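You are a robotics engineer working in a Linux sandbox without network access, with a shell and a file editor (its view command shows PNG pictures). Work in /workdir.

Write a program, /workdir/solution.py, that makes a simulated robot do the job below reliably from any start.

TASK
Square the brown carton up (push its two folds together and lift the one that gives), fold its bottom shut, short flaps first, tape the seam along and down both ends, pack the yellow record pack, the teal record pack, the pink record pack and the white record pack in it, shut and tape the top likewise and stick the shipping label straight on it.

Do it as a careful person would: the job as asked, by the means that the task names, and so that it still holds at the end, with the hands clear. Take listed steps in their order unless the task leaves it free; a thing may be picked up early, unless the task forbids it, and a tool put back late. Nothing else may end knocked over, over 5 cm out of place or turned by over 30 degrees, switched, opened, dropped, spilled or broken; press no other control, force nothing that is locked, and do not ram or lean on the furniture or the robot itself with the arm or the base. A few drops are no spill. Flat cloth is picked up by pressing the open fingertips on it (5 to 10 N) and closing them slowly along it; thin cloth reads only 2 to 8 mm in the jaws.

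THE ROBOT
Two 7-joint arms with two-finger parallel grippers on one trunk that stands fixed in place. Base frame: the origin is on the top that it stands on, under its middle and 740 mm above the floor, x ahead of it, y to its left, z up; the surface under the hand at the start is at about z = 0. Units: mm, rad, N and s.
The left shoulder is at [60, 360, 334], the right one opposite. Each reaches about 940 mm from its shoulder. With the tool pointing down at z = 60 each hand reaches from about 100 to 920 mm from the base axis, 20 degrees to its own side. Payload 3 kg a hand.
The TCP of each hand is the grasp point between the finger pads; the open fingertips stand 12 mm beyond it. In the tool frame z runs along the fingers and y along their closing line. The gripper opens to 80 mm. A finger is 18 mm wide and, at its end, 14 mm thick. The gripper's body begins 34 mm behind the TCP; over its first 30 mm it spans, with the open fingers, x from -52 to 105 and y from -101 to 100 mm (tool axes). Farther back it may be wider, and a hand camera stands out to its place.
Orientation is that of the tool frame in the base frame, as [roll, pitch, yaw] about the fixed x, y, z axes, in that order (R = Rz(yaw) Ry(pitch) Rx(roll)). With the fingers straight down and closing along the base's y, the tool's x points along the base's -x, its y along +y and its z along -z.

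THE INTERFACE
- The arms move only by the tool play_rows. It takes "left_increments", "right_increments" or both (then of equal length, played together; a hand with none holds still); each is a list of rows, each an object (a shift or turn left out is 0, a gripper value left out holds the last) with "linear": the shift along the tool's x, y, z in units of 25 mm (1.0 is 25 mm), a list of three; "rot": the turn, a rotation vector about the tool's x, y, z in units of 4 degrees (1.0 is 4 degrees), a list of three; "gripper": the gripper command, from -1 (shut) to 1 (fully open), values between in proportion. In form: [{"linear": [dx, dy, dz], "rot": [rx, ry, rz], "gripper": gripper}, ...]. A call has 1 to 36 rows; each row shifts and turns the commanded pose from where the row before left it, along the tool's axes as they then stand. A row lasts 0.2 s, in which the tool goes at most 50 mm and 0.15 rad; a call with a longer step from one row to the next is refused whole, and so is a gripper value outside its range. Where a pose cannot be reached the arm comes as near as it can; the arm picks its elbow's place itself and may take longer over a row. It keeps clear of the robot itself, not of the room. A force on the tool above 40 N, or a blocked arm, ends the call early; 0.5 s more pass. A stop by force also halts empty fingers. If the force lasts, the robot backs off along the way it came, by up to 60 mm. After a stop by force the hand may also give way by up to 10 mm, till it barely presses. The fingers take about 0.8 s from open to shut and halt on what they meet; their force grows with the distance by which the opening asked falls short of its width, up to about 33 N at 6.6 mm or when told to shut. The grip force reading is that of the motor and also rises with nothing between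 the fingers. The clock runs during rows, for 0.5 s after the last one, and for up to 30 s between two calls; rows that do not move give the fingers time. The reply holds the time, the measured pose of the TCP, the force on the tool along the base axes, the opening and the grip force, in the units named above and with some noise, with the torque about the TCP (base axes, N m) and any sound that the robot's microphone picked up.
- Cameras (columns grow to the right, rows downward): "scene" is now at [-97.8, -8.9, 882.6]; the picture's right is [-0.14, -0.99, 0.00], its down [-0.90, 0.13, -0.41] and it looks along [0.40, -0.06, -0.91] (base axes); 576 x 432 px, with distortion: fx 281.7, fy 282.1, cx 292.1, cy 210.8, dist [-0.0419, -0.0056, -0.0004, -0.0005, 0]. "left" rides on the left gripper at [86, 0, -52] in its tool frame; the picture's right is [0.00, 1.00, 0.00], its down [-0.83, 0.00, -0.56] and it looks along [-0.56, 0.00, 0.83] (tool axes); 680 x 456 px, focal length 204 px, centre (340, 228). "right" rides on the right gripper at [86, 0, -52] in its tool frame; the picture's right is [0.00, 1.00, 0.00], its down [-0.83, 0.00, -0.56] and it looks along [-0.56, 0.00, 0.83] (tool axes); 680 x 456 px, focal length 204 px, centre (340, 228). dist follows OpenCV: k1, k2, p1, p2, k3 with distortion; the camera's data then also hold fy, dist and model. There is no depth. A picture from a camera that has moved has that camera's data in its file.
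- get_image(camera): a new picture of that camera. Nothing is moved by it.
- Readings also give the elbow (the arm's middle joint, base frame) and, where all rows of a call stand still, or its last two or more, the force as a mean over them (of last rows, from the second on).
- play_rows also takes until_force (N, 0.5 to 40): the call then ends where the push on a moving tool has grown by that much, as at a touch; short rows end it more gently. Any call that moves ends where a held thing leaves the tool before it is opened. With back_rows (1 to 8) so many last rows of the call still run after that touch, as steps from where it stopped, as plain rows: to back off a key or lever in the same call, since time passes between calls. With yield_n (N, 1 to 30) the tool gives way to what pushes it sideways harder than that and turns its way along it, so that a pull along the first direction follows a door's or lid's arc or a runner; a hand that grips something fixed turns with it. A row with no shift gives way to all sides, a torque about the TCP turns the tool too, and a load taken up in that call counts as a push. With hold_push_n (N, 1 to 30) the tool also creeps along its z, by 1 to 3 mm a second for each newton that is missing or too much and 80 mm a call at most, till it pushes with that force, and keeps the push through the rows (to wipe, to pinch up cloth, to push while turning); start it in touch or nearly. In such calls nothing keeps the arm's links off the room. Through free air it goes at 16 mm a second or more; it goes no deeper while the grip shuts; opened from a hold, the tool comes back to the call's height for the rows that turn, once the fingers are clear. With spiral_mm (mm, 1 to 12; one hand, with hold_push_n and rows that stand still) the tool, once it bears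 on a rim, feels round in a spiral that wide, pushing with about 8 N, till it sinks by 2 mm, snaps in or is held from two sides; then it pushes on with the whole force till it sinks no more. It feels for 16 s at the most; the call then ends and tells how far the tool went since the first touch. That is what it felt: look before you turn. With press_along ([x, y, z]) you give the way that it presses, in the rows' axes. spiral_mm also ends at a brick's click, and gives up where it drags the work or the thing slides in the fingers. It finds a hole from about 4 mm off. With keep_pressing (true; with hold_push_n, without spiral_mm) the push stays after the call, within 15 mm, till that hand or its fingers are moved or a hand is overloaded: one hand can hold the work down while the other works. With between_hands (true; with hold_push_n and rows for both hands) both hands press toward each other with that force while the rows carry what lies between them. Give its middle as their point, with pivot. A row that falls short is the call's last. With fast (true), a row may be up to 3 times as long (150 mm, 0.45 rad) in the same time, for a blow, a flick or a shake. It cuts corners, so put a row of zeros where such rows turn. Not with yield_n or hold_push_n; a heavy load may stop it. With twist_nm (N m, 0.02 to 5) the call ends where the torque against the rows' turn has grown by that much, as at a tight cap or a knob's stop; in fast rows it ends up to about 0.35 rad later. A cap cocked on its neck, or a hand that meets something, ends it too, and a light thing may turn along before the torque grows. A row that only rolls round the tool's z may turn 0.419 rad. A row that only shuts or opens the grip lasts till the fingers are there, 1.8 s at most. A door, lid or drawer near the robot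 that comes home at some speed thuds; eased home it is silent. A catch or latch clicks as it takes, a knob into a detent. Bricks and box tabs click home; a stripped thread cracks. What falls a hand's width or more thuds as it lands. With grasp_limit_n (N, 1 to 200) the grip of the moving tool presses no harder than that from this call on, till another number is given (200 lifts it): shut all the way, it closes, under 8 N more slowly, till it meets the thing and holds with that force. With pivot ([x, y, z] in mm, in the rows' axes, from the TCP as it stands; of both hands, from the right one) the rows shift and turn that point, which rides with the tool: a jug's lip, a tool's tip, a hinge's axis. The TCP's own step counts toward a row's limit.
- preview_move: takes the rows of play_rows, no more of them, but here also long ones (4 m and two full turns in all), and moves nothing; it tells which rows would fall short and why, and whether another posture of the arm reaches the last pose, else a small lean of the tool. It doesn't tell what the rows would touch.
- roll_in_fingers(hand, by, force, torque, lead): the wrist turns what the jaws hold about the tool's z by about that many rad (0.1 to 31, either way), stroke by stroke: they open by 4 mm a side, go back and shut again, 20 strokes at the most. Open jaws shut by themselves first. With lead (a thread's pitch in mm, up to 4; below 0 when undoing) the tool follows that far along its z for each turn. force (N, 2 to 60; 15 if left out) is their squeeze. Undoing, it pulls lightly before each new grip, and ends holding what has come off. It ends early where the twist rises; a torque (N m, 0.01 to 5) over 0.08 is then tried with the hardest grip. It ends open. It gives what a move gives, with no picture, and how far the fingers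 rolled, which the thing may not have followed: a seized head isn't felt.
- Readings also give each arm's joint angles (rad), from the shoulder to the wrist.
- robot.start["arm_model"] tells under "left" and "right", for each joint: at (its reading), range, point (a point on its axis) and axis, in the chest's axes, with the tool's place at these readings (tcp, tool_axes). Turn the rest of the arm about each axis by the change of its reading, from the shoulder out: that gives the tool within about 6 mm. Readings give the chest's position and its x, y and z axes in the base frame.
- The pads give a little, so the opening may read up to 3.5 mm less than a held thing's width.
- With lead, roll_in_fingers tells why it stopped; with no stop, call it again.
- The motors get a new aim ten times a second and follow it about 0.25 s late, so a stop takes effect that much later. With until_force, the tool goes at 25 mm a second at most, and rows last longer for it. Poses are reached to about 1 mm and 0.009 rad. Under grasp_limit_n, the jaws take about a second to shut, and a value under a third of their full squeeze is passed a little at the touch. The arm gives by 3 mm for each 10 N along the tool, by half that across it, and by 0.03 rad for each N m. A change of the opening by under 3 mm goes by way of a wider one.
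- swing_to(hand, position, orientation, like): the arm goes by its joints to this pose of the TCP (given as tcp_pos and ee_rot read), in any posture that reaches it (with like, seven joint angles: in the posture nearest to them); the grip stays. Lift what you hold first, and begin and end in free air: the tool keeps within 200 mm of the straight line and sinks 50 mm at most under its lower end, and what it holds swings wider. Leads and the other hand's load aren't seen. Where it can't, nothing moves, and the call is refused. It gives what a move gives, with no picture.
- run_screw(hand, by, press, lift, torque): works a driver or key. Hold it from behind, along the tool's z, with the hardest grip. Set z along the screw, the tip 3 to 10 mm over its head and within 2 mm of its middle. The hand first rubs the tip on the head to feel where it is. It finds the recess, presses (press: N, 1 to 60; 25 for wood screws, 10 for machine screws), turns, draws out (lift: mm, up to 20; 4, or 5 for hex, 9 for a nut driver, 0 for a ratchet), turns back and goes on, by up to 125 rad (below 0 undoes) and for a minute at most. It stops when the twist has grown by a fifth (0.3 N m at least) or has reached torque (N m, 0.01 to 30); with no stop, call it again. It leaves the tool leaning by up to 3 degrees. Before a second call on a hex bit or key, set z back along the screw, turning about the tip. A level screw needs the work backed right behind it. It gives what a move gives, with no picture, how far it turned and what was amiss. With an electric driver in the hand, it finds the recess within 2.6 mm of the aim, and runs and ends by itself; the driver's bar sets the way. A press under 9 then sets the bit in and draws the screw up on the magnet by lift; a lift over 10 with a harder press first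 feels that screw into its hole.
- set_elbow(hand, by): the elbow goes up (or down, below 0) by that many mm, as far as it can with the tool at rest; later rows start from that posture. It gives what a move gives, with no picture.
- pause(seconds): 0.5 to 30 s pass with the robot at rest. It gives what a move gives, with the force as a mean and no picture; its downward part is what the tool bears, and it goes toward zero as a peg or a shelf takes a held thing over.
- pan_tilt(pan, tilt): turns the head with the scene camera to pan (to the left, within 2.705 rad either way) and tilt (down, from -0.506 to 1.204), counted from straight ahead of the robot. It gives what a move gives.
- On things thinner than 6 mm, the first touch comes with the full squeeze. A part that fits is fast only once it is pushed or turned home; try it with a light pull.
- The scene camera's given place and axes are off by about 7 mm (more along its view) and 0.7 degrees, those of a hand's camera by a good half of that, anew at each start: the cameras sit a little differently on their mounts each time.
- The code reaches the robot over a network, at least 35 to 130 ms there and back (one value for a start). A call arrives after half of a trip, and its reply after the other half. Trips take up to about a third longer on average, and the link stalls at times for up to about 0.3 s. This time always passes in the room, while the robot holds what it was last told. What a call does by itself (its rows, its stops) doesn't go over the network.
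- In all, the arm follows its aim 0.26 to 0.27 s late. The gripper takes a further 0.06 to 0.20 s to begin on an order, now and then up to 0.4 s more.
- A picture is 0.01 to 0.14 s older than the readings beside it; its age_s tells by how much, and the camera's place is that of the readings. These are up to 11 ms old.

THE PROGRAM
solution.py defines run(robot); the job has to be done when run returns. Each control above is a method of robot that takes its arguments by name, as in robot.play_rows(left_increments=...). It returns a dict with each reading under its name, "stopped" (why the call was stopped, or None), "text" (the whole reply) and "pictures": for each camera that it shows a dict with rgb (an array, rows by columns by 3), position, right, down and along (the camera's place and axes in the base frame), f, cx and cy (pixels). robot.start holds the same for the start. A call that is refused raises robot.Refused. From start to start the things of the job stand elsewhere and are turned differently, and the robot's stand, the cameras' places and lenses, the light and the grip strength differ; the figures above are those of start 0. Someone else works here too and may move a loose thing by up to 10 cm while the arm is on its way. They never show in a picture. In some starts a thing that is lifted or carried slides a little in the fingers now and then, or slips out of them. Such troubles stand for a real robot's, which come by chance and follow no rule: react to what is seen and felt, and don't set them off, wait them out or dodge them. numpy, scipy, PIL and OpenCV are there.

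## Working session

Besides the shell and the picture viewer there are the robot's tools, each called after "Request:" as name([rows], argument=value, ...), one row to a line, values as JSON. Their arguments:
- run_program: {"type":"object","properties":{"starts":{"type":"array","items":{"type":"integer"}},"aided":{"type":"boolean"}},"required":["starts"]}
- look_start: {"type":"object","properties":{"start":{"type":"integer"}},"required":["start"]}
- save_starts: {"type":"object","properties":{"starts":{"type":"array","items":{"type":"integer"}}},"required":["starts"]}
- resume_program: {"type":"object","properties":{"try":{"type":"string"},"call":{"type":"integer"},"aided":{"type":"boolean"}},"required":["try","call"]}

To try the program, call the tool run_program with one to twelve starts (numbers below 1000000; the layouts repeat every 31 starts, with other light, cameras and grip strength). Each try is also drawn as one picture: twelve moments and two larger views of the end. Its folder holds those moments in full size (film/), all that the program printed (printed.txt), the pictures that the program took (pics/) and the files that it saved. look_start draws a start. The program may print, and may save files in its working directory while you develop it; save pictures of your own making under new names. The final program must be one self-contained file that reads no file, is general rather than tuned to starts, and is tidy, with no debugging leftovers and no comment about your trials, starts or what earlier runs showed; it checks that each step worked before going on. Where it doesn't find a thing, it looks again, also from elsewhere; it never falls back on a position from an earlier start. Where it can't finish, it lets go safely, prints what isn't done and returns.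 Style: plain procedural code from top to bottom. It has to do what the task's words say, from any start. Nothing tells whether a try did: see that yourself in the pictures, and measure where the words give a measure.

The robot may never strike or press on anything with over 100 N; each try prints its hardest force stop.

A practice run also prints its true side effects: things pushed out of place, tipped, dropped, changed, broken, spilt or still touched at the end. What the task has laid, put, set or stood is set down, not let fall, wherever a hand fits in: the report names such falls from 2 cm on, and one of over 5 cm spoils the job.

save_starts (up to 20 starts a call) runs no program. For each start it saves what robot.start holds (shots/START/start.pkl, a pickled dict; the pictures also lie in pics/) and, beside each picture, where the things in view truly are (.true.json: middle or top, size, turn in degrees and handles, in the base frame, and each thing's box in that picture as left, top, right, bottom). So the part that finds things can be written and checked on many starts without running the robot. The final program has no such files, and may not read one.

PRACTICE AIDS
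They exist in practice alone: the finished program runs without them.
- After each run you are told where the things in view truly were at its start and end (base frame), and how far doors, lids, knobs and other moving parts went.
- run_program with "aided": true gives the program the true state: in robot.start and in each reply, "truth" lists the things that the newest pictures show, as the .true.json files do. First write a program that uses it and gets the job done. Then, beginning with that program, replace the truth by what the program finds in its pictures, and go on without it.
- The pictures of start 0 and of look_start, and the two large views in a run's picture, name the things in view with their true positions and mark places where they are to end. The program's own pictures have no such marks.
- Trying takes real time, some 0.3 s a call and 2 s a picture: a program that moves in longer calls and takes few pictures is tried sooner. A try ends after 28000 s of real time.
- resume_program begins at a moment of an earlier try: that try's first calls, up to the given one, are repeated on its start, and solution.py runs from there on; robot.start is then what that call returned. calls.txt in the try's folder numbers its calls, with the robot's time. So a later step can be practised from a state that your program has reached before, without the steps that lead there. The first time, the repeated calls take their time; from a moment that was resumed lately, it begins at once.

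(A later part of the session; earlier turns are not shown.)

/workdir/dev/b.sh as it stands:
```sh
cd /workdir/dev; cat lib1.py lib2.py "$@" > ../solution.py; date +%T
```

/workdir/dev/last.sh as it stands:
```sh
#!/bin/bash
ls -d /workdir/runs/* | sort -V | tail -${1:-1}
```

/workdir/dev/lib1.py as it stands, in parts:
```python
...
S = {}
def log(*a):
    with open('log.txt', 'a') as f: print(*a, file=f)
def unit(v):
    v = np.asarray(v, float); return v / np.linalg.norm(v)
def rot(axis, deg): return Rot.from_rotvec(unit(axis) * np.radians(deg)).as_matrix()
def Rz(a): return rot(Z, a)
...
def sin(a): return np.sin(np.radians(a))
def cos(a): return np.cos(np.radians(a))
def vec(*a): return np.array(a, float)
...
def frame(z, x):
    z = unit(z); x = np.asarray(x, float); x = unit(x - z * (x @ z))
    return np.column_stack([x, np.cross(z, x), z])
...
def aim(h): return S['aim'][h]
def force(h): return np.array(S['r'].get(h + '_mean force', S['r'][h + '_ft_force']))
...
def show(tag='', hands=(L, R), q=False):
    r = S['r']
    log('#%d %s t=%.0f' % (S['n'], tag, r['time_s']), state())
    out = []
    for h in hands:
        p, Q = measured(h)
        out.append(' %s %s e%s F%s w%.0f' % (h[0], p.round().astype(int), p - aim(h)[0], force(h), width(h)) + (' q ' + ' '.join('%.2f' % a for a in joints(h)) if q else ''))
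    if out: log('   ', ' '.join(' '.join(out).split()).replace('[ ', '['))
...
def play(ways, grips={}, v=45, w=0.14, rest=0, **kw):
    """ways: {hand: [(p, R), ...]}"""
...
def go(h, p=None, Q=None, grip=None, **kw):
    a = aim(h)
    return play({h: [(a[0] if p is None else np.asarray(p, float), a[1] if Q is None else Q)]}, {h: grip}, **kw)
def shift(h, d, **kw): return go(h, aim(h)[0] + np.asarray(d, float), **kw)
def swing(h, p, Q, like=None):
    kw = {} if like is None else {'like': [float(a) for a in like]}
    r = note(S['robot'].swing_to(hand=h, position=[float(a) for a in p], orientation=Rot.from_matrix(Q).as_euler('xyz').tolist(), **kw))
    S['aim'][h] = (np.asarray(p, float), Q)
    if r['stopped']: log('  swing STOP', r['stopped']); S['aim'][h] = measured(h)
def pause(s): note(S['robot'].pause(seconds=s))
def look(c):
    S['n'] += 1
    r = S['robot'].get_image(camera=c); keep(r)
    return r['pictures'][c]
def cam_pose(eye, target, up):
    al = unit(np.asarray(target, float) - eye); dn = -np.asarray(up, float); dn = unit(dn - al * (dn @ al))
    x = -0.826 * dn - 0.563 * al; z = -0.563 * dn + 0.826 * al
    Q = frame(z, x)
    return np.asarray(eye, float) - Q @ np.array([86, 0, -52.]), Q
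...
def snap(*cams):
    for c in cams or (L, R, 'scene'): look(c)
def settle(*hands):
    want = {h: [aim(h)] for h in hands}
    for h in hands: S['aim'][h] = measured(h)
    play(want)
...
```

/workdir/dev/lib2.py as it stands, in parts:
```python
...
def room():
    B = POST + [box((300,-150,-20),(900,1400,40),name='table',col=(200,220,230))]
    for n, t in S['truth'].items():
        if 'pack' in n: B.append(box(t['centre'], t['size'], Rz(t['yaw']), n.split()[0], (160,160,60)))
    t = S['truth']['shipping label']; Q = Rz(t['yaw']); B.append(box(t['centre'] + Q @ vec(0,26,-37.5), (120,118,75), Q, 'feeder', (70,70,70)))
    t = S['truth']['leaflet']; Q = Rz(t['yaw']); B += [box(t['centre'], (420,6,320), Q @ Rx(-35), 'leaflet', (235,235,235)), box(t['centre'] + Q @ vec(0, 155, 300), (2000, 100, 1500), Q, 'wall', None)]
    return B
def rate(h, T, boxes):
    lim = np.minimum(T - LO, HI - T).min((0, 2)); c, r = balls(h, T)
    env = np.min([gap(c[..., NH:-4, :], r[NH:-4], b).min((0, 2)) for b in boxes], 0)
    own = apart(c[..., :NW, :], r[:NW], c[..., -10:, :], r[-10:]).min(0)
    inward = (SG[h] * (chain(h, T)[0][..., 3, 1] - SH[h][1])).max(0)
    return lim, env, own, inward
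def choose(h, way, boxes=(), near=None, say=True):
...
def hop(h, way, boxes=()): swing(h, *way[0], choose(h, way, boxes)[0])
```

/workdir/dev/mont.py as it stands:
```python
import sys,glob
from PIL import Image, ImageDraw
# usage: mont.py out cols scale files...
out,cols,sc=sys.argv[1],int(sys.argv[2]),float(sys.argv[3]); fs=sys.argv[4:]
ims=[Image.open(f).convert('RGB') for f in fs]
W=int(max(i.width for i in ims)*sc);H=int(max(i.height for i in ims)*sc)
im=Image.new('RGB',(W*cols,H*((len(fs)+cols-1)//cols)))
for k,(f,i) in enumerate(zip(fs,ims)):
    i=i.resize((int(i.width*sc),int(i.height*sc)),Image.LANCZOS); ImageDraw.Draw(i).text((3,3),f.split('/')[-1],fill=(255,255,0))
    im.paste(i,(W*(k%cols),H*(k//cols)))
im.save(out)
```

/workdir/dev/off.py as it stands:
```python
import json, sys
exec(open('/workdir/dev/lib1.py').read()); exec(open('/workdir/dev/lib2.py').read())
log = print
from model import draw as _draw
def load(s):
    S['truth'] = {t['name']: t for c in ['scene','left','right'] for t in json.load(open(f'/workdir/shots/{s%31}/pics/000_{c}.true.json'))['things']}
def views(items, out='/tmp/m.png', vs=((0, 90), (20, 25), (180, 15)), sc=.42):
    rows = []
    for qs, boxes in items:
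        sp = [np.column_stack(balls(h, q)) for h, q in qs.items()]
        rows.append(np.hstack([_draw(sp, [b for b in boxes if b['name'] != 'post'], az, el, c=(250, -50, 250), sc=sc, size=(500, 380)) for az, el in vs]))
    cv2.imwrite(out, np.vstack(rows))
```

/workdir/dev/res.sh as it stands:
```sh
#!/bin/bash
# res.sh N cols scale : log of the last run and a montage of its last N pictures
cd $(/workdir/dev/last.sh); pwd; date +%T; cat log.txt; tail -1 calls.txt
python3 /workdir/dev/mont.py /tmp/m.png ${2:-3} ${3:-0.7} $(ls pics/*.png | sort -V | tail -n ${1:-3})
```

```bash
cd /workdir/dev; ./res.sh 5 3 0.7
```

```text
/workdir/runs/024_start25
13:29:34
#1 5 t=155 carton [299  56 106] y-81 t39 bT=0 bw=96 fT=3 lB=-0 lT=0 lw=84 rB=0 rT=0 rw=84
    l [364 154 192] e[0.5 -0.8 0.4] F[0. 4.8 -0.1] w0 q -1.18 0.61 1.27 2.53 -2.56 -0.39 0.96 r [355 -168 200] e[0.6 1.7 -0.6] F[-0.8 -4.2 -0.1] w0 q -1.33 0.59 1.36 2.61 -2.52 -0.37 0.93
#2 10 t=159 carton [315  52 148] y-70 t46 bB=0 bT=0 bw=91 fT=1 lB=-0 lT=0 lw=89 rB=0 rT=0 rw=89
    l [355 149 252] e[1.5 -0.4 -0.3] F[-0.1 3. -0.8] w0 q -1.43 0.44 1.57 2.55 -2.45 -0.54 1.01 r [345 -163 259] e[1.1 1.9 -1.2] F[0.1 -3. -0.4] w0 q -1.64 0.45 1.72 2.62 -2.43 -0.53 1.01
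#3 20 t=162 carton [299  46 166] y-64 t52 bT=0 bw=83 fT=1 lB=-0 lT=0 lw=97 rB=0 rT=0 rw=97
    l [325 140 277] e[1.6 -0.1 0.3] F[-0.1 3.1 -0.7] w0 q -1.70 0.44 1.90 2.62 -2.44 -0.56 1.10 r [315 -153 285] e[0.7 2. -0.4] F[0.3 -3. 0.2] w0 q -1.89 0.48 2.05 2.68 -2.46 -0.55 1.14
#5 40 t=165 carton [284  32 162] y-62 t54 bB=0 bT=0 bw=67 fT=1 lB=-0 lT=0 lw=113 rB=0 rT=0 rw=113
    l [314 119 276] e[1.8 -0.9 -0.4] F[0.3 3. -0.6] w0 r [306 -133 285] e[0.3 1.7 -0.1] F[0.2 -3. 0.2] w0
#6 60 t=168 carton [279  18 159] y-60 t57 bB=0 bT=0 bw=53 fT=1 lB=-0 lT=0 lw=127 rB=0 rT=0 rw=127
    l [313 99 277] e[1.4 -1.1 0.3] F[0.1 2.6 -0.6] w0 r [307 -113 284] e[1.1 1.8 -0.7] F[0.2 -2.9 0.1] w0
#7 80 t=170 carton [278   7 158] y-59 t58 bB=0 bT=0 bw=45 fT=1 lB=-0 lT=0 lw=135 rB=0 rT=0 rw=135
    l [314 86 277] e[2.5 5.7 0.4] F[-0. 23.9 -1.8] w0 r [309 -100 285] e[2.2 -5.4 0.1] F[0.1 -24.2 1.3] w0
  #8 STOP stopped in row 3 (left hand): the force on the tool passed its limit at 49 N (the readings are from after the stop); the commanded pose is now the measured one
#8 stop t=172 carton [278   5 156] y-60 t57 bB=0 bT=0 bw=45 fT=1 lB=-0 lT=0 lw=135 rB=0 rT=0 rw=135
    l [314 86 276] e[0. 0. 0.] F[0.2 4.4 -1.6] w0 q -1.57 0.39 1.93 2.61 -2.32 -0.47 1.12 r [309 -100 284] e[0. 0. 0.] F[-0.2 -4.3 1.2] w0 q -1.76 0.43 2.09 2.67 -2.33 -0.46 1.16
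ABORT stop
89 171.9 s get_image
```

```bash
cd /workdir/dev; cat > e8.py <<'E'
def main(robot):
    (a, Ql), (c, Qr) = aim(L), aim(R); u = unit((c - a) * [1, 1, 0])
    def to(s, d, **kw):
        play({L: [(a + s * u + d, Ql)], R: [(c - s * u + d, Qr)]}, rest=10, v=6, w=.04); show(s, **kw)
    for s in (-3, -10, -20, -30, -40, -50, -60, -70, -80, -95):
        to(s, 0)
        if abs(force(L)[1] - force(R)[1]) < .2: break
    pause(20); show()
    snap()
E
./b.sh e8.py
```

```text
13:29:41
```

Request:
resume_program(try="024_start25", call=86, aided=true)

```text
start 25: the program ran to its end; ended at 214 s after 11 calls; force stops 1, the hardest at 49 N; side effects: none; picture: runs/025_start25/film.png
truly, at the start (base frame, mm): yellow record pack middle [139.0, 155.0, 92.0], turned -88.0 degrees; brown carton inside top [117.0, -90.0, 94.0], turned -90.0 degrees; teal record pack middle [219.0, 159.0, 92.0], turned -91.0 degrees; pink record pack middle [299.0, 155.0, 92.0], turned -90.0 degrees; white record pack middle [379.0, 159.0, 92.0], turned -92.0 degrees; shipping label middle [324.0, -470.0, 75.0], turned -90.0 degrees; leaflet middle [540.0, -180.0, 133.0], turned -90.0 degrees; brown carton back top flap middle [363.0, -270.0, 12.0], turned to 0.0 degrees (shut 90.0, open 0.0); brown carton front top flap middle [363.0, -90.0, 2.0], turned to 0.0 degrees (shut 90.0, open 0.0); brown carton left top flap middle [359.0, -75.0, 9.0], turned to 0.0 degrees (shut 90.0, open 0.0); label feeder middle [350.0, -470.0, 38.0], turned -90.0 degrees; brown carton back wall middle [214.0, -270.0, 12.0], turned to 178.0 degrees (shut 90.0, open 0.0)
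truly, at the end (base frame, mm): yellow record pack middle [534.0, 210.0, 92.0], turned 172.0 degrees; teal record pack middle [503.0, 266.0, 92.0], turned 179.0 degrees; pink record pack middle [502.0, 323.0, 92.0], turned 0.0 degrees; white record pack middle [500.0, 384.0, 92.0], turned 0.0 degrees; shipping label middle [324.0, -470.0, 75.0], turned -90.0 degrees; brown carton back wall middle [259.0, 44.0, 184.0], turned to 96.1 degrees (shut 90.0, open 0.0); brown carton back top flap middle [404.0, 11.0, 184.0], turned to 0.2 degrees (shut 90.0, open 0.0); brown carton left wall middle [284.0, 157.0, 93.0], turned to 83.9 degrees (shut 90.0, open 0.0); brown carton left top flap middle [426.0, 125.0, 93.0], turned to -0.0 degrees (shut 90.0, open 0.0); brown carton right top flap middle [379.0, -83.0, 93.0], turned to -0.0 degrees (shut 90.0, open 0.0); brown carton right wall middle [238.0, -52.0, 93.0], turned to 83.9 degrees (shut 90.0, open 0.0); brown carton back bottom flap middle [114.0, 76.0, 184.0], turned to 0.3 degrees (shut 90.0, open 0.0); brown carton left bottom flap middle [143.0, 188.0, 93.0], turned to 0.1 degrees (shut 90.0, open 0.0); leaflet middle [548.0, -182.0, 133.0], turned -92.0 degrees; brown carton right bottom flap middle [97.0, -20.0, 93.0], turned to 0.3 degrees (shut 90.0, open 0.0); brown carton front bottom flap middle [118.0, 94.0, 2.0], turned to 0.4 degrees (shut 90.0, open 0.0)
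truly, parts that move: brown carton back top flap turns from 90 (shut) to 0 (open) degrees: 0 at the start, 0 to 0.2 on the way, 0.2 at the end; brown carton front top flap turns from 90 (shut) to 0 (open) degrees: 0 at the start, 0 to 2.6 on the way, 0 at the end; brown carton left top flap turns from 90 (shut) to 0 (open) degrees: 0 at the start, 0 to 0 on the way, -0 at the end; brown carton back wall turns from 90 (shut) to 0 (open) degrees: 178 at the start, 45 to 178 on the way, 96.1 at the end; brown carton right top flap turns from 90 (shut) to 0 (open) degrees: -0 at the start, -0 to -0 on the way, -0 at the end; brown carton left wall turns from 90 (shut) to 0 (open) degrees: 78.6 at the start, 78.6 to 135.1 on the way, 83.9 at the end; brown carton right wall turns from 90 (shut) to 0 (open) degrees: 78.6 at the start, 78.6 to 135 on the way, 83.9 at the end; brown carton left bottom flap turns from 90 (shut) to 0 (open) degrees: -0.3 at the start, -0.3 to 0.1 on the way, 0.1 at the end
```

```bash
cd /workdir/dev; ./res.sh 3 3 0.7
```

```text
/workdir/runs/025_start25
13:31:04
#1 -3 t=174 carton [278   6 156] y-60 t56 bT=0 bw=47 fT=1 lB=-0 lT=0 lw=133 rB=0 rT=0 rw=133
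    l [314 89 276] e[-0.4 -0.5 -0.2] F[0.1 1.6 -0.8] w0 r [308 -103 286] e[-0.5 -0.3 1. ] F[-0.2 -1.5 -0.1] w0
#2 -10 t=178 carton [279  13 157] y-61 t56 bT=0 bw=52 fT=1 lB=-0 lT=0 lw=128 rB=0 rT=0 rw=128
    l [314 96 276] e[-0.6 0.3 0.1] F[0.1 2.3 -0.7] w0 r [308 -110 285] e[-0.6 -0.1 0.2] F[0. -2.2 0.1] w0
#3 -20 t=180 carton [280  20 157] y-61 t55 bT=0 bw=58 fT=1 lB=-0 lT=0 lw=122 rB=0 rT=0 rw=122
    l [314 105 276] e[-0.2 -0.7 -0.1] F[0.1 1.6 -0.7] w0 r [309 -119 285] e[0. 1. 0.3] F[0.2 -1.5 0.3] w0
#4 -30 t=184 carton [282  28 158] y-63 t53 bT=0 bw=65 fT=1 lB=-0 lT=0 lw=115 rB=0 rT=0 rw=115
    l [315 116 276] e[0.4 0.2 -0.1] F[0.5 1.6 -0.4] w0 r [308 -129 285] e[-0.4 0.6 0.2] F[-0.2 -1.4 -0.3] w0
#5 -40 t=187 carton [286  34 156] y-65 t50 bT=0 bw=73 fT=1 lB=-0 lT=0 lw=107 rB=0 rT=0 rw=107
    l [316 126 276] e[1. 0.1 -0.1] F[0.4 1.4 -0.2] w0 r [308 -139 286] e[-0.2 1. 0.9] F[-0.2 -1.1 -0.5] w0
  #6 {'heard': 'thud'}
#6 -50 t=190 carton [263  62   2] y-103 t0 bB=0 bT=0 bw=96 fT=0 lB=0 lT=0 lw=84 rT=0 rw=84
    l [315 136 277] e[-0.2 0.2 0.5] F[-0.2 0.2 -0.2] w0 r [308 -149 286] e[0. 1.1 1. ] F[0. -0.1 -0.1] w0
#7 -60 t=193 carton [263  62   2] y-103 t0 bB=0 bT=0 bw=96 fT=0 lB=0 lT=0 lw=84 rT=0 rw=84
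    l [316 146 277] e[0.2 0.1 0.6] F[0.1 -0. -0. ] w0 r [307 -157 284] e[-0.1 2.5 -0.1] F[0.1 -0.1 0. ] w0
#8  t=213 carton [263  62   2] y-103 t0 bB=0 bT=0 bw=96 fT=0 lB=0 lT=0 lw=84 rT=0 rw=84
    l [316 146 277] e[0.2 0.1 0.6] F[-0. 0. -0.] w0 r [307 -157 284] e[-0.1 2.5 -0.1] F[0.1 -0. 0. ] w0
97 213.6 s get_image
```

```bash
cd /workdir/dev
cat > /tmp/f1.py <<'E'
exec(open('/workdir/dev/off.py').read())
load(25)
for n in list(S['truth']):
    if 'pack' in n: del S['truth'][n]
def best(h,way):
    try: T=choose(h,way,say=False)
    except RuntimeError: return (-9,0,0,0)
    return [float(a[0]) for a in rate(h,T[:,None],room())]
for xc,yc,yaw,half in [(290,0,0,105),(290,0,0,90),(310,0,0,105),(330,0,0,105),(370,150,0,105),(370,150,20,105)]:
    out=[]
    for h in (L,R):
        n=Rz(yaw)@Y*(-SG[h]); res=[]
        for r0 in (0,90,180,270):
          for sg in (1,-1):
            P=lambda z,r:(vec(xc,yc,z)+n*(half+12), rot(Rz(yaw)@Y,r)@frame(-n,Z))
            way=[P(193,r0),P(240,r0)]+[P(240,r0+sg*a) for a in (60,120,180)]+[P(115,r0+sg*180)]
            b=best(h,way); res.append((min(b[0]/.04,b[1]/12,b[2]/12),r0,sg,np.round(b,2).tolist()))
        out.append(sorted(res)[-1][1:])
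    print(xc,yc,yaw,half,out)
E
python3 /tmp/f1.py
```

```text
Traceback (most recent call last):
  File "/tmp/f1.py", line 1, in <module>
    exec(open('/workdir/dev/off.py').read())
    ~~~~^^^^^^^^^^^^^^^^^^^^^^^^^^^^^^^^^^^^
  File "<string>", line 4, in <module>
ModuleNotFoundError: No module named 'model'
```

```bash
cd /workdir/dev; sed -i '1a sys.path.insert(0, "/workdir/dev")' off.py; python3 /tmp/f1.py
```

```text
290 0 0 105 [(0, -1, [-0.02, 152.21, -3.82, 60.88]), (180, 1, [-0.01, 96.23, 38.5, 29.25])]
290 0 0 90 [(180, 1, [0.0, 74.1, -4.7, 216.39]), (90, -1, [0.0, 105.46, 39.53, -207.01])]
310 0 0 105 [(90, -1, [0.04, 152.38, 40.82, 20.19]), (180, 1, [0.04, 99.54, 51.78, -118.48])]
330 0 0 105 [(90, -1, [0.1, 152.91, 65.07, 63.14]), (180, 1, [0.1, 94.12, 68.83, -110.47])]
370 150 0 105 [(180, 1, [0.28, 150.11, 114.48, -31.32]), (0, -1, [0.39, 69.62, 198.86, 68.83])]
370 150 20 105 [(90, 1, [-0.43, -44.18, 44.03, -254.97]), (0, -1, [0.23, 58.09, 224.26, -103.85])]
```

```bash
cd /workdir/dev
python3 mont.py /tmp/m.png 3 0.75 ../runs/005_start0/pics/0{03,06,08,11,13,15,18,20,22}_right.png
```

```text
(no output)
```

View /tmp/m.png

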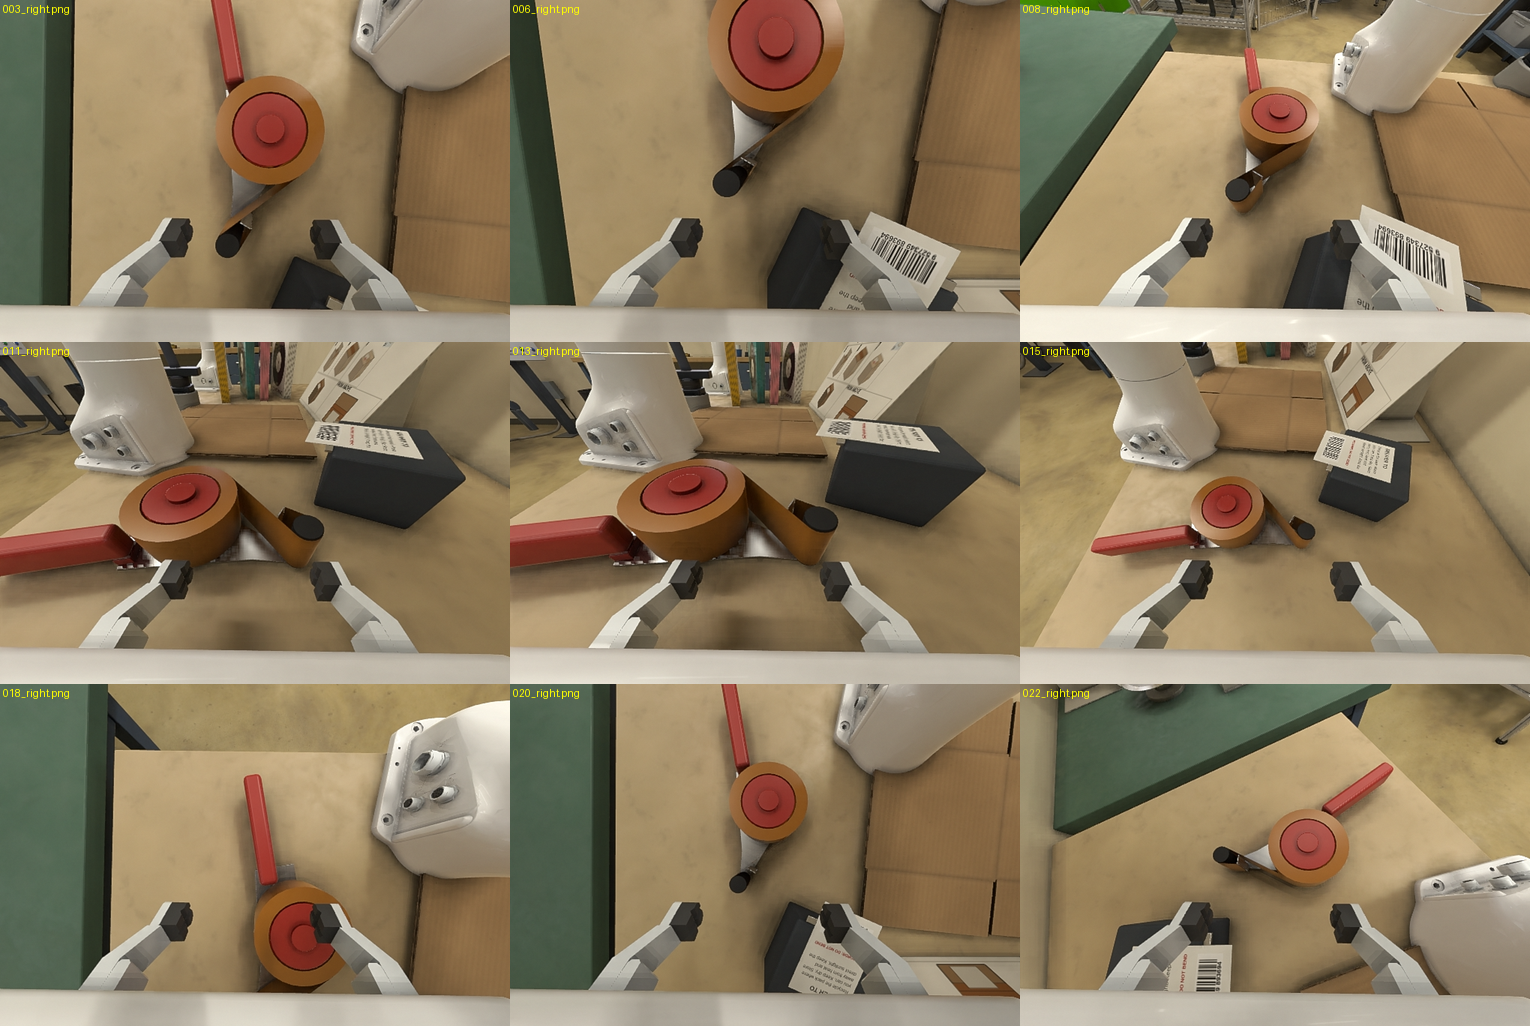

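```bash
cd /workdir/dev; cat > e11.py <<'E'
def main(robot):
    S['gun'] = True
    swing(R, *cam_pose(vec(330, -600, 330), vec(150, -580, 0), -X)); look(R)
    t = S['truth'][[n for n in S['truth'] if 'gun' in n][0]]; log(t)
    G = Rz(t['yaw']); o = vec(*t['centre']); lam = 33
    gp = vec(-42, -17, 7); gQ = frame(vec(sin(lam), 0, -cos(lam)), X); roller = vec(141, -51, 0)
    def hand(rp, G): return rp + G @ (gp - roller), G @ gQ
    def use(s, phi):
        u = -Z * cos(phi) - s * sin(phi); v = -s * cos(phi) + Z * sin(phi)
        return np.column_stack([u, v, np.cross(u, v)])
    r0 = o + G @ roller; s = unit(vec(1, 0, 0)); a = vec(380, -700, 12)
    way = [hand(r0 + 70 * Z, G), hand(r0, G), hand(r0 + 100 * Z, G), hand(a + 100 * Z, use(s, 0)), hand(a, use(s, 0)), hand(a + 120 * s, use(s, 0))]
    hop(R, way); go(R, grip=50); settle(R)
    go(R, *way[1], v=15); go(R, grip=0, rest=5); show('grip', (R,), True); look(R)
    go(R, *way[2], v=15, rest=5); look(R); show('lift', (R,), True); log(S['r']['right_wrist_torque'], S['r']['right_grasp_force'])
    go(R, *way[3], rest=5); look(R); show('up', (R,), True); log(S['r']['right_wrist_torque'])
    hop(L, [cam_pose(vec(480, -330, 330), a + 50 * s, Z)])
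    go(R, *hand(a + 10 * Z, use(s, 0))); look(L)
    go(R, *hand(a - 10 * Z, use(s, 0)), v=1.5, until_force=4); show('touch', (R,))
    shift(R, -3 * Z, rest=4); show('press', (R,)); look(L)
    for k in range(6):
        shift(R, 15 * s, v=5, rest=3); look(R); show('pull', (R,)); log(S['r']['right_wrist_torque'])
    look(L)
    for k in range(3):
        shift(R, 10 * Z, v=5, rest=3); show('lift', (R,))
    look(L); log(S['fresh'].keys())
E
./b.sh e11.py
```

```text
13:33:38
```

Request:
run_program(starts=[25], aided=true)

```text
start 25: the program ran to its end; ended at 48 s after 35 calls; force stops 0; side effects: ds gun is still touched; picture: runs/026_start25/film.png
truly, at the start (base frame, mm): yellow record pack middle [139.0, 155.0, 92.0], turned -88.0 degrees; brown carton inside top [117.0, -90.0, 94.0], turned -90.0 degrees; teal record pack middle [219.0, 159.0, 92.0], turned -91.0 degrees; pink record pack middle [299.0, 155.0, 92.0], turned -90.0 degrees; white record pack middle [379.0, 159.0, 92.0], turned -92.0 degrees; shipping label middle [324.0, -470.0, 75.0], turned -90.0 degrees; leaflet middle [540.0, -180.0, 133.0], turned -90.0 degrees; brown carton back top flap middle [363.0, -270.0, 12.0], turned to 0.0 degrees (shut 90.0, open 0.0); brown carton front top flap middle [363.0, -90.0, 2.0], turned to 0.0 degrees (shut 90.0, open 0.0); brown carton left top flap middle [359.0, -75.0, 9.0], turned to 0.0 degrees (shut 90.0, open 0.0); label feeder middle [350.0, -470.0, 38.0], turned -90.0 degrees; brown carton back wall middle [214.0, -270.0, 12.0], turned to 178.0 degrees (shut 90.0, open 0.0)
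truly, at the end (base frame, mm): yellow record pack middle [139.0, 155.0, 92.0], turned -88.0 degrees; brown carton inside top [117.0, -90.0, 94.0], turned -90.0 degrees; teal record pack middle [219.0, 159.0, 92.0], turned -91.0 degrees; pink record pack middle [299.0, 155.0, 92.0], turned -90.0 degrees; white record pack middle [379.0, 159.0, 92.0], turned -92.0 degrees; shipping label middle [324.0, -470.0, 75.0], turned -90.0 degrees; red tape gun middle [418.0, -700.0, 180.0], turned 27.0 degrees; label feeder middle [350.0, -470.0, 38.0], turned -90.0 degrees; leaflet middle [545.0, -180.0, 133.0], turned -89.0 degrees; brown carton back top flap middle [363.0, -270.0, 12.0], turned to 0.0 degrees (shut 90.0, open 0.0); brown carton back wall middle [214.0, -270.0, 12.0], turned to 178.0 degrees (shut 90.0, open 0.0); brown carton front top flap middle [363.0, -90.0, 2.0], turned to 0.0 degrees (shut 90.0, open 0.0); brown carton left top flap middle [359.0, -75.0, 9.0], turned to 0.0 degrees (shut 90.0, open 0.0)
truly, parts that move: brown carton back top flap turns from 90 (shut) to 0 (open) degrees: 0 at the start, 0 to 0 on the way, 0 at the end; brown carton front top flap turns from 90 (shut) to 0 (open) degrees: 0 at the start, 0 to 0 on the way, 0 at the end; brown carton left top flap turns from 90 (shut) to 0 (open) degrees: 0 at the start, 0 to 0 on the way, 0 at the end; brown carton back wall turns from 90 (shut) to 0 (open) degrees: 178 at the start, 178 to 178 on the way, 178 at the end; brown carton right wall turns from 90 (shut) to 0 (open) degrees: 2 at the start, 2 to 2 on the way, 2 at the end; brown carton back bottom flap turns from 90 (shut) to 0 (open) degrees: 0 at the start, 0 to 0 on the way, 0 at the end
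```

```bash
cd /workdir/dev; ./res.sh 4 2 1
```

```text
/workdir/runs/026_start25
13:35:22
{'name': 'red tape gun', 'centre': [158.0, -598.0, 29.0], 'size': [307.0, 125.0, 58.0], 'yaw': -2.0, 'tilt': 0, 'foot_top_z': [0.0, 58.0], 'handles': [[63.0, -612.0, 29.0]]}
   choose right lim -0.01 env 89 own 80 in 172 0.51 -0.41 -2.52 2.68 -2.46 -0.47 -2.65 -> 0.76 1.40 -1.59 2.13 -2.07 -0.54 -2.73
#7 grip t=13 bB=0 bT=0 bw=178 rw=2 gun [ 158 -598   29] y-2 t0
    r [117 -614 37] e[1.5 -0.2 0.8] F[-0. -0.7 1. ] w22 q 0.51 -0.70 -2.55 2.59 -2.62 -0.27 -2.59
#10 lift t=16 bB=0 bT=0 bw=178 rw=2 gun [ 155 -598  129] y-2 t0
    r [115 -613 136] e[-0.5 0.3 0.1] F[-0.1 0.2 -4. ] w22 q 0.41 -0.30 -2.39 2.69 -2.48 -0.55 -2.57
[-0.07, 0.27, -0.01] 39.2
#12 up t=21 gun [ 329 -699  257] y-118 t90
    r [346 -691 297] e[0.2 1.7 1.6] F[0.1 -0. -4.2] w22 q 1.00 1.02 -1.89 2.44 -2.44 -0.36 -2.82
[0.04, -0.09, 0.03]
   choose left lim 0.26 env 58 own 380 in 139 0.19 1.46 1.39 1.43 0.61 0.11 1.08 -> 0.19 1.46 1.39 1.43 0.61 0.11 1.08
#16 touch t=29 bT=0 bw=178 fT=0 lT=0 gun [ 328 -701  154] y-110 t90
    r [346 -694 194] e[-0.5 -0.6 -0.1] F[0.1 0.5 -3.8] w22
#17 press t=31 bT=0 bw=178 fT=0 lT=0 gun [ 328 -702  153] y-37 t90
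    r [346 -694 193] e[-0.3 -1. 2.7] F[-1.1 0.1 5. ] w22
#20 pull t=32 bT=0 bw=178 fT=0 lT=0 gun [ 344 -700  153] y-16 t90
    r [361 -692 193] e[0. 0.5 2.5] F[-0.8 0.1 6. ] w22
[0.15, -0.22, 0.01]
#22 pull t=34 bT=0 bw=178 fT=0 lT=0 gun [ 358 -700  153] y-17 t90
    r [375 -693 193] e[-1.2 -0.1 2.7] F[-0.6 0.3 5.1] w22
[0.1, -0.23, 0.03]
#24 pull t=36 bT=0 bw=178 fT=0 lT=0 gun [ 373 -700  153] y-28 t90
    r [390 -693 193] e[-0.9 0.2 2.5] F[-0.7 0.3 3.4] w22
[0.07, -0.2, 0.0]
#26 pull t=38 bT=0 bw=178 fT=0 lT=0 gun [ 389 -700  153] y-9 t90
    r [406 -693 193] e[0.1 0.3 2.3] F[-0.5 0.4 6.1] w22
[0.05, -0.31, -0.03]
#28 pull t=40 bT=0 bw=178 fT=0 lT=0 gun [ 404 -700  153] y-7 t90
    r [421 -693 193] e[0. 0.1 2.4] F[-0.7 0.3 4.1] w22
[0.09, -0.24, 0.02]
#30 pull t=43 bT=0 bw=178 fT=0 lT=0 gun [ 418 -701  153] y-2 t90
    r [435 -694 193] e[-0.7 -0.8 2.4] F[-0.9 0.5 5.9] w22
[0.07, -0.25, -0.01]
#32 lift t=44 bT=0 bw=178 fT=0 lT=0 gun [ 418 -702  161] y28 t90
    r [436 -694 200] e[-0.5 -1.3 -0.2] F[-0.1 -0.1 -4. ] w22
#33 lift t=46 bT=0 bw=178 fT=0 lT=0 gun [ 419 -701  170] y27 t90
    r [436 -694 210] e[-0.3 -0.7 -1.1] F[-0.1 -0.2 -4. ] w22
#34 lift t=48 bT=0 bw=178 fT=0 lT=0 gun [ 418 -700  180] y27 t90
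    r [435 -693 220] e[-0.9 0.3 -0.5] F[-0.1 -0.2 -4. ] w22
dict_keys(['yellow record pack', 'brown carton inside', 'teal record pack', 'pink record pack', 'white record pack', 'shipping label', 'red tape gun', 'label feeder', 'leaflet', 'brown carton back top flap', 'brown carton back wall', 'brown carton front top flap', 'brown carton left top flap'])
35 47.8 s get_image
```

View /tmp/m.png

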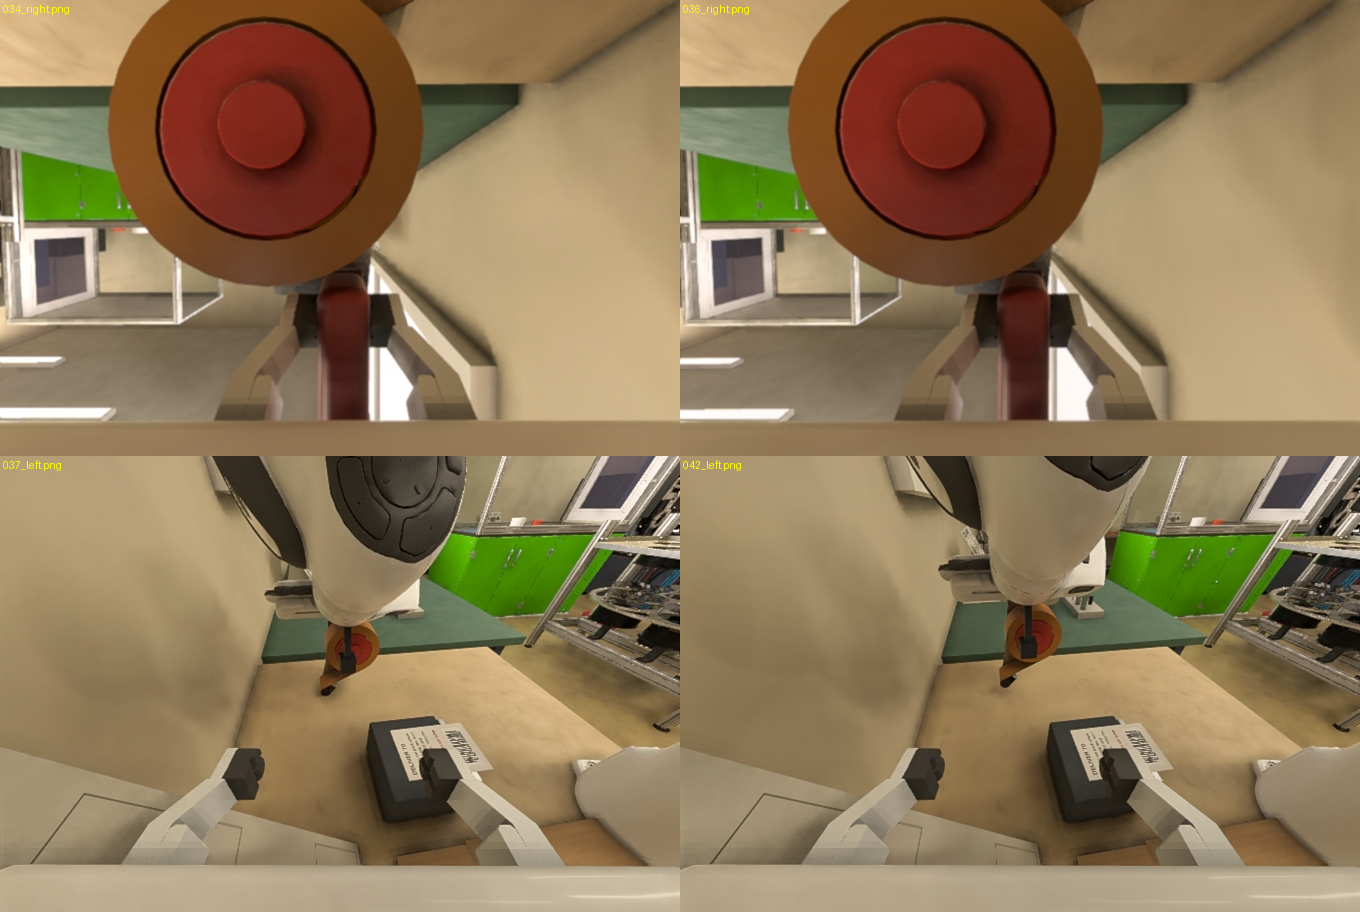

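```bash
cd /workdir/dev; cat > e12.py <<'E'
def main(robot):
    S['gun'] = True; lam = 33; look('scene')
    gp = vec(-42, -17, 7); gQ = frame(vec(sin(lam), 0, -cos(lam)), X); roller = vec(141, -51, 0)
    def hand(rp, G): return rp + G @ (gp - roller), G @ gQ
    def use(s, phi):
        u = -Z * cos(phi) - s * sin(phi); v = -s * cos(phi) + Z * sin(phi)
        return np.column_stack([u, v, np.cross(u, v)])
    s = unit(vec(-1, .3, 0)); a = vec(380, -50, 22)
    go(R, [350, -550, 350])
    hop(R, [hand(a + 150 * Z, use(s, 0)), hand(a, use(s, 0)), hand(a + 60 * s, use(s, 0))])
    go(R, *hand(a + 15 * Z, use(s, 0)))
    hop(L, [cam_pose(vec(480, 130, 290), a + 30 * s, Z)])
    look(L)
    go(R, *hand(a - 10 * Z, use(s, 0)), v=1.5, until_force=4); show('touch', (R,))
    shift(R, -3 * Z, rest=4); show('press', (R,)); look(L)
    for k in range(4):
        shift(R, 15 * s, v=5, rest=3); look(R); show('pull', (R,)); log(S['r']['right_wrist_torque'])
    look(L)
    for k in range(3):
        shift(R, 10 * Z, v=5, rest=3); show('lift', (R,))
    look(L); log(S['fresh'].keys())
E
./b.sh e12.py
```

```text
13:35:47
```

Request:
resume_program(try="026_start25", call=9, aided=true)

```text
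start 25: the program ran to its end; ended at 19 s after 5 calls; force stops 0; side effects: ds gun is still touched; picture: runs/027_start25/film.png
truly, at the start (base frame, mm): yellow record pack middle [139.0, 155.0, 92.0], turned -88.0 degrees; brown carton inside top [117.0, -90.0, 94.0], turned -90.0 degrees; teal record pack middle [219.0, 159.0, 92.0], turned -91.0 degrees; pink record pack middle [299.0, 155.0, 92.0], turned -90.0 degrees; white record pack middle [379.0, 159.0, 92.0], turned -92.0 degrees; shipping label middle [324.0, -470.0, 75.0], turned -90.0 degrees; leaflet middle [540.0, -180.0, 133.0], turned -90.0 degrees; brown carton back top flap middle [363.0, -270.0, 12.0], turned to 0.0 degrees (shut 90.0, open 0.0); brown carton front top flap middle [363.0, -90.0, 2.0], turned to 0.0 degrees (shut 90.0, open 0.0); brown carton left top flap middle [359.0, -75.0, 9.0], turned to 0.0 degrees (shut 90.0, open 0.0); label feeder middle [350.0, -470.0, 38.0], turned -90.0 degrees; brown carton back wall middle [214.0, -270.0, 12.0], turned to 178.0 degrees (shut 90.0, open 0.0)
truly, at the end (base frame, mm): yellow record pack middle [139.0, 155.0, 92.0], turned -88.0 degrees; brown carton inside top [117.0, -90.0, 94.0], turned -90.0 degrees; teal record pack middle [219.0, 159.0, 92.0], turned -91.0 degrees; pink record pack middle [299.0, 155.0, 92.0], turned -90.0 degrees; white record pack middle [379.0, 159.0, 92.0], turned -92.0 degrees; shipping label middle [324.0, -470.0, 75.0], turned -90.0 degrees; red tape gun middle [311.0, -557.0, 267.0], turned -2.0 degrees; label feeder middle [350.0, -470.0, 38.0], turned -90.0 degrees; brown carton right wall middle [214.0, -285.0, 5.0], turned to 2.0 degrees (shut 90.0, open 0.0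); brown carton back wall middle [214.0, -270.0, 12.0], turned to 178.0 degrees (shut 90.0, open 0.0); brown carton back top flap middle [363.0, -270.0, 12.0], turned to 0.0 degrees (shut 90.0, open 0.0)
truly, parts that move: brown carton back top flap turns from 90 (shut) to 0 (open) degrees: 0 at the start, 0 to 0 on the way, 0 at the end; brown carton front top flap turns from 90 (shut) to 0 (open) degrees: 0 at the start, 0 to 0 on the way, 0 at the end; brown carton left top flap turns from 90 (shut) to 0 (open) degrees: 0 at the start, 0 to 0 on the way, 0 at the end; brown carton back wall turns from 90 (shut) to 0 (open) degrees: 178 at the start, 178 to 178 on the way, 178 at the end; brown carton back bottom flap turns from 90 (shut) to 0 (open) degrees: 0 at the start, 0 to 0 on the way, 0 at the end; brown carton right wall turns from 90 (shut) to 0 (open) degrees: 2 at the start, 2 to 2 on the way, 2 at the end
```

```bash
cd /workdir/dev; ./res.sh 2 2 1
```

```text
/workdir/runs/027_start25
13:36:43
  #2 {'right hand out of reach, approached as far as the arm can': 'row 6 (row 6: joint 5, 6 at its end (1 is at the shoulder); short by 32.0 mm and 0.0 rad)'}
#2 SHORT t=18 bT=0 bw=178 gun [ 311 -556  267] y-2 t1
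    l [513 193 386] e[0. 0.1 -0.1] F[0.5 0.4 -0.1] w80 q 0.20 -0.23 0.14 2.19 0.04 1.19 0.33 r [270 -572 275] e[0. 0. 0.] F[-0.1 0.2 -4.2] w22 q -0.33 -0.49 -0.79 2.64 -2.85 -0.57 -1.29
ABORT short
14 18.6 s get_image
```

View /tmp/m.png

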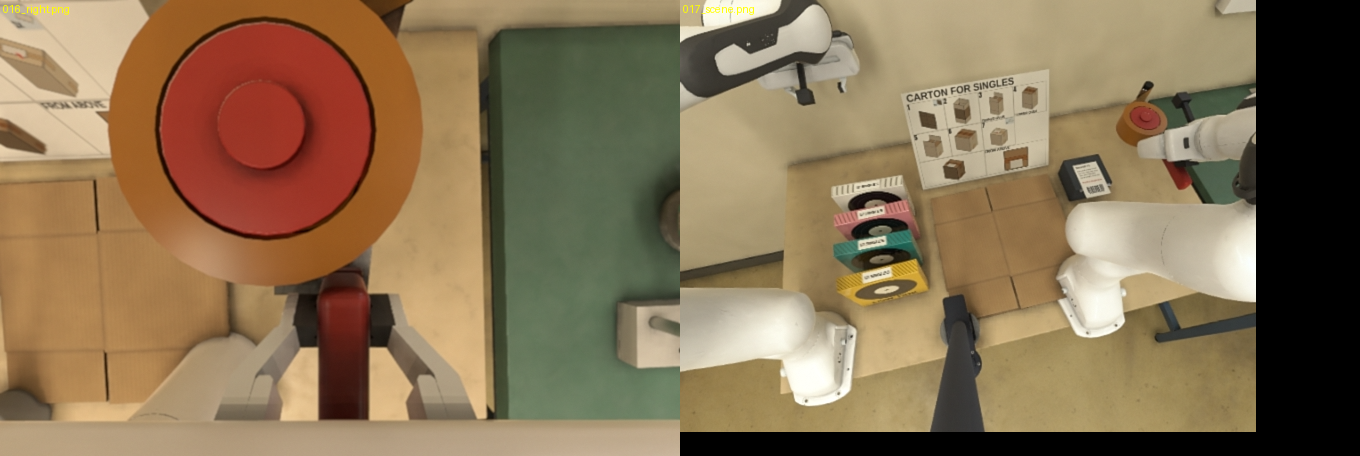

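```bash
cd /workdir/dev; sed -i 's/    go(R, \[350, -550, 350\])/    hop(R, [hand(vec(480, -450, 330), use(-Y, 0))])/; s/hand(a + 150 \* Z, use(s, 0)), hand(a, /hand(a + 280 * Z, use(s, 0)), hand(a, /' e12.py; sed -i 's/use(-Y, 0)/use(unit(Y-X), 0)/; s/vec(480, -450, 330)/vec(450, -200, 330)/' e12.py; ./b.sh e12.py
```

```text
13:36:53
```

Request:
resume_program(try="027_start25", call=11, aided=true)

```text
start 25: the program ran to its end; ended at 19 s after 2 calls; force stops 0; side effects: ds gun is still touched; picture: runs/028_start25/film.png
truly, at the start (base frame, mm): yellow record pack middle [139.0, 155.0, 92.0], turned -88.0 degrees; brown carton inside top [117.0, -90.0, 94.0], turned -90.0 degrees; teal record pack middle [219.0, 159.0, 92.0], turned -91.0 degrees; pink record pack middle [299.0, 155.0, 92.0], turned -90.0 degrees; white record pack middle [379.0, 159.0, 92.0], turned -92.0 degrees; shipping label middle [324.0, -470.0, 75.0], turned -90.0 degrees; leaflet middle [540.0, -180.0, 133.0], turned -90.0 degrees; brown carton back top flap middle [363.0, -270.0, 12.0], turned to 0.0 degrees (shut 90.0, open 0.0); brown carton front top flap middle [363.0, -90.0, 2.0], turned to 0.0 degrees (shut 90.0, open 0.0); brown carton left top flap middle [359.0, -75.0, 9.0], turned to 0.0 degrees (shut 90.0, open 0.0); label feeder middle [350.0, -470.0, 38.0], turned -90.0 degrees; brown carton back wall middle [214.0, -270.0, 12.0], turned to 178.0 degrees (shut 90.0, open 0.0)
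truly, at the end (base frame, mm): yellow record pack middle [139.0, 155.0, 92.0], turned -88.0 degrees; brown carton inside top [117.0, -90.0, 94.0], turned -90.0 degrees; teal record pack middle [219.0, 159.0, 92.0], turned -91.0 degrees; pink record pack middle [299.0, 155.0, 92.0], turned -90.0 degrees; white record pack middle [379.0, 159.0, 92.0], turned -92.0 degrees; shipping label middle [324.0, -470.0, 75.0], turned -90.0 degrees; red tape gun middle [311.0, -557.0, 267.0], turned -2.0 degrees; label feeder middle [350.0, -470.0, 38.0], turned -90.0 degrees; brown carton right wall middle [214.0, -285.0, 5.0], turned to 2.0 degrees (shut 90.0, open 0.0); brown carton back wall middle [214.0, -270.0, 12.0], turned to 178.0 degrees (shut 90.0, open 0.0); brown carton back top flap middle [363.0, -270.0, 12.0], turned to 0.0 degrees (shut 90.0, open 0.0)
truly, parts that move: brown carton back top flap turns from 90 (shut) to 0 (open) degrees: 0 at the start, 0 to 0 on the way, 0 at the end; brown carton front top flap turns from 90 (shut) to 0 (open) degrees: 0 at the start, 0 to 0 on the way, 0 at the end; brown carton left top flap turns from 90 (shut) to 0 (open) degrees: 0 at the start, 0 to 0 on the way, 0 at the end; brown carton back wall turns from 90 (shut) to 0 (open) degrees: 178 at the start, 178 to 178 on the way, 178 at the end; brown carton back bottom flap turns from 90 (shut) to 0 (open) degrees: 0 at the start, 0 to 0 on the way, 0 at the end; brown carton right wall turns from 90 (shut) to 0 (open) degrees: 2 at the start, 2 to 2 on the way, 2 at the end
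```

```bash
cd /workdir/dev; ./res.sh 2 2 1
```

```text
/workdir/runs/028_start25
13:37:24
   choose right lim 0.38 env 200 own 219 in -79 0.41 -0.82 -0.13 2.65 0.73 0.51 -1.02 -> 0.41 -0.82 -0.13 2.65 0.73 0.51 -1.02
  File "solution.py", line 231, in main
    hop(R, [hand(vec(450, -200, 330), use(unit(Y-X), 0))])
    ~~~^^^^^^^^^^^^^^^^^^^^^^^^^^^^^^^^^^^^^^^^^^^^^^^^^^^
  File "solution.py", line 222, in hop
    def hop(h, way, boxes=()): swing(h, *way[0], choose(h, way, boxes)[0])
                               ~~~~~^^^^^^^^^^^^^^^^^^^^^^^^^^^^^^^^^^^^^^
  File "solution.py", line 107, in swing
    r = note(S['robot'].swing_to(hand=h, position=[float(a) for a in p], orientation=Rot.from_matrix(Q).as_euler('xyz').tolist(), **kw))
             ~~~~~~~~~~~~~~~~~~~^^^^^^^^^^^^^^^^^^^^^^^^^^^^^^^^^^^^^^^^^^^^^^^^^^^^^^^^^^^^^^^^^^^^^^^^^^^^^^^^^^^^^^^^^^^^^^^^^^^^^^^
           ~~~~~~~~~~~~^^
Refused: it found no way there; nothing moved

12 18.3 s get_image
```

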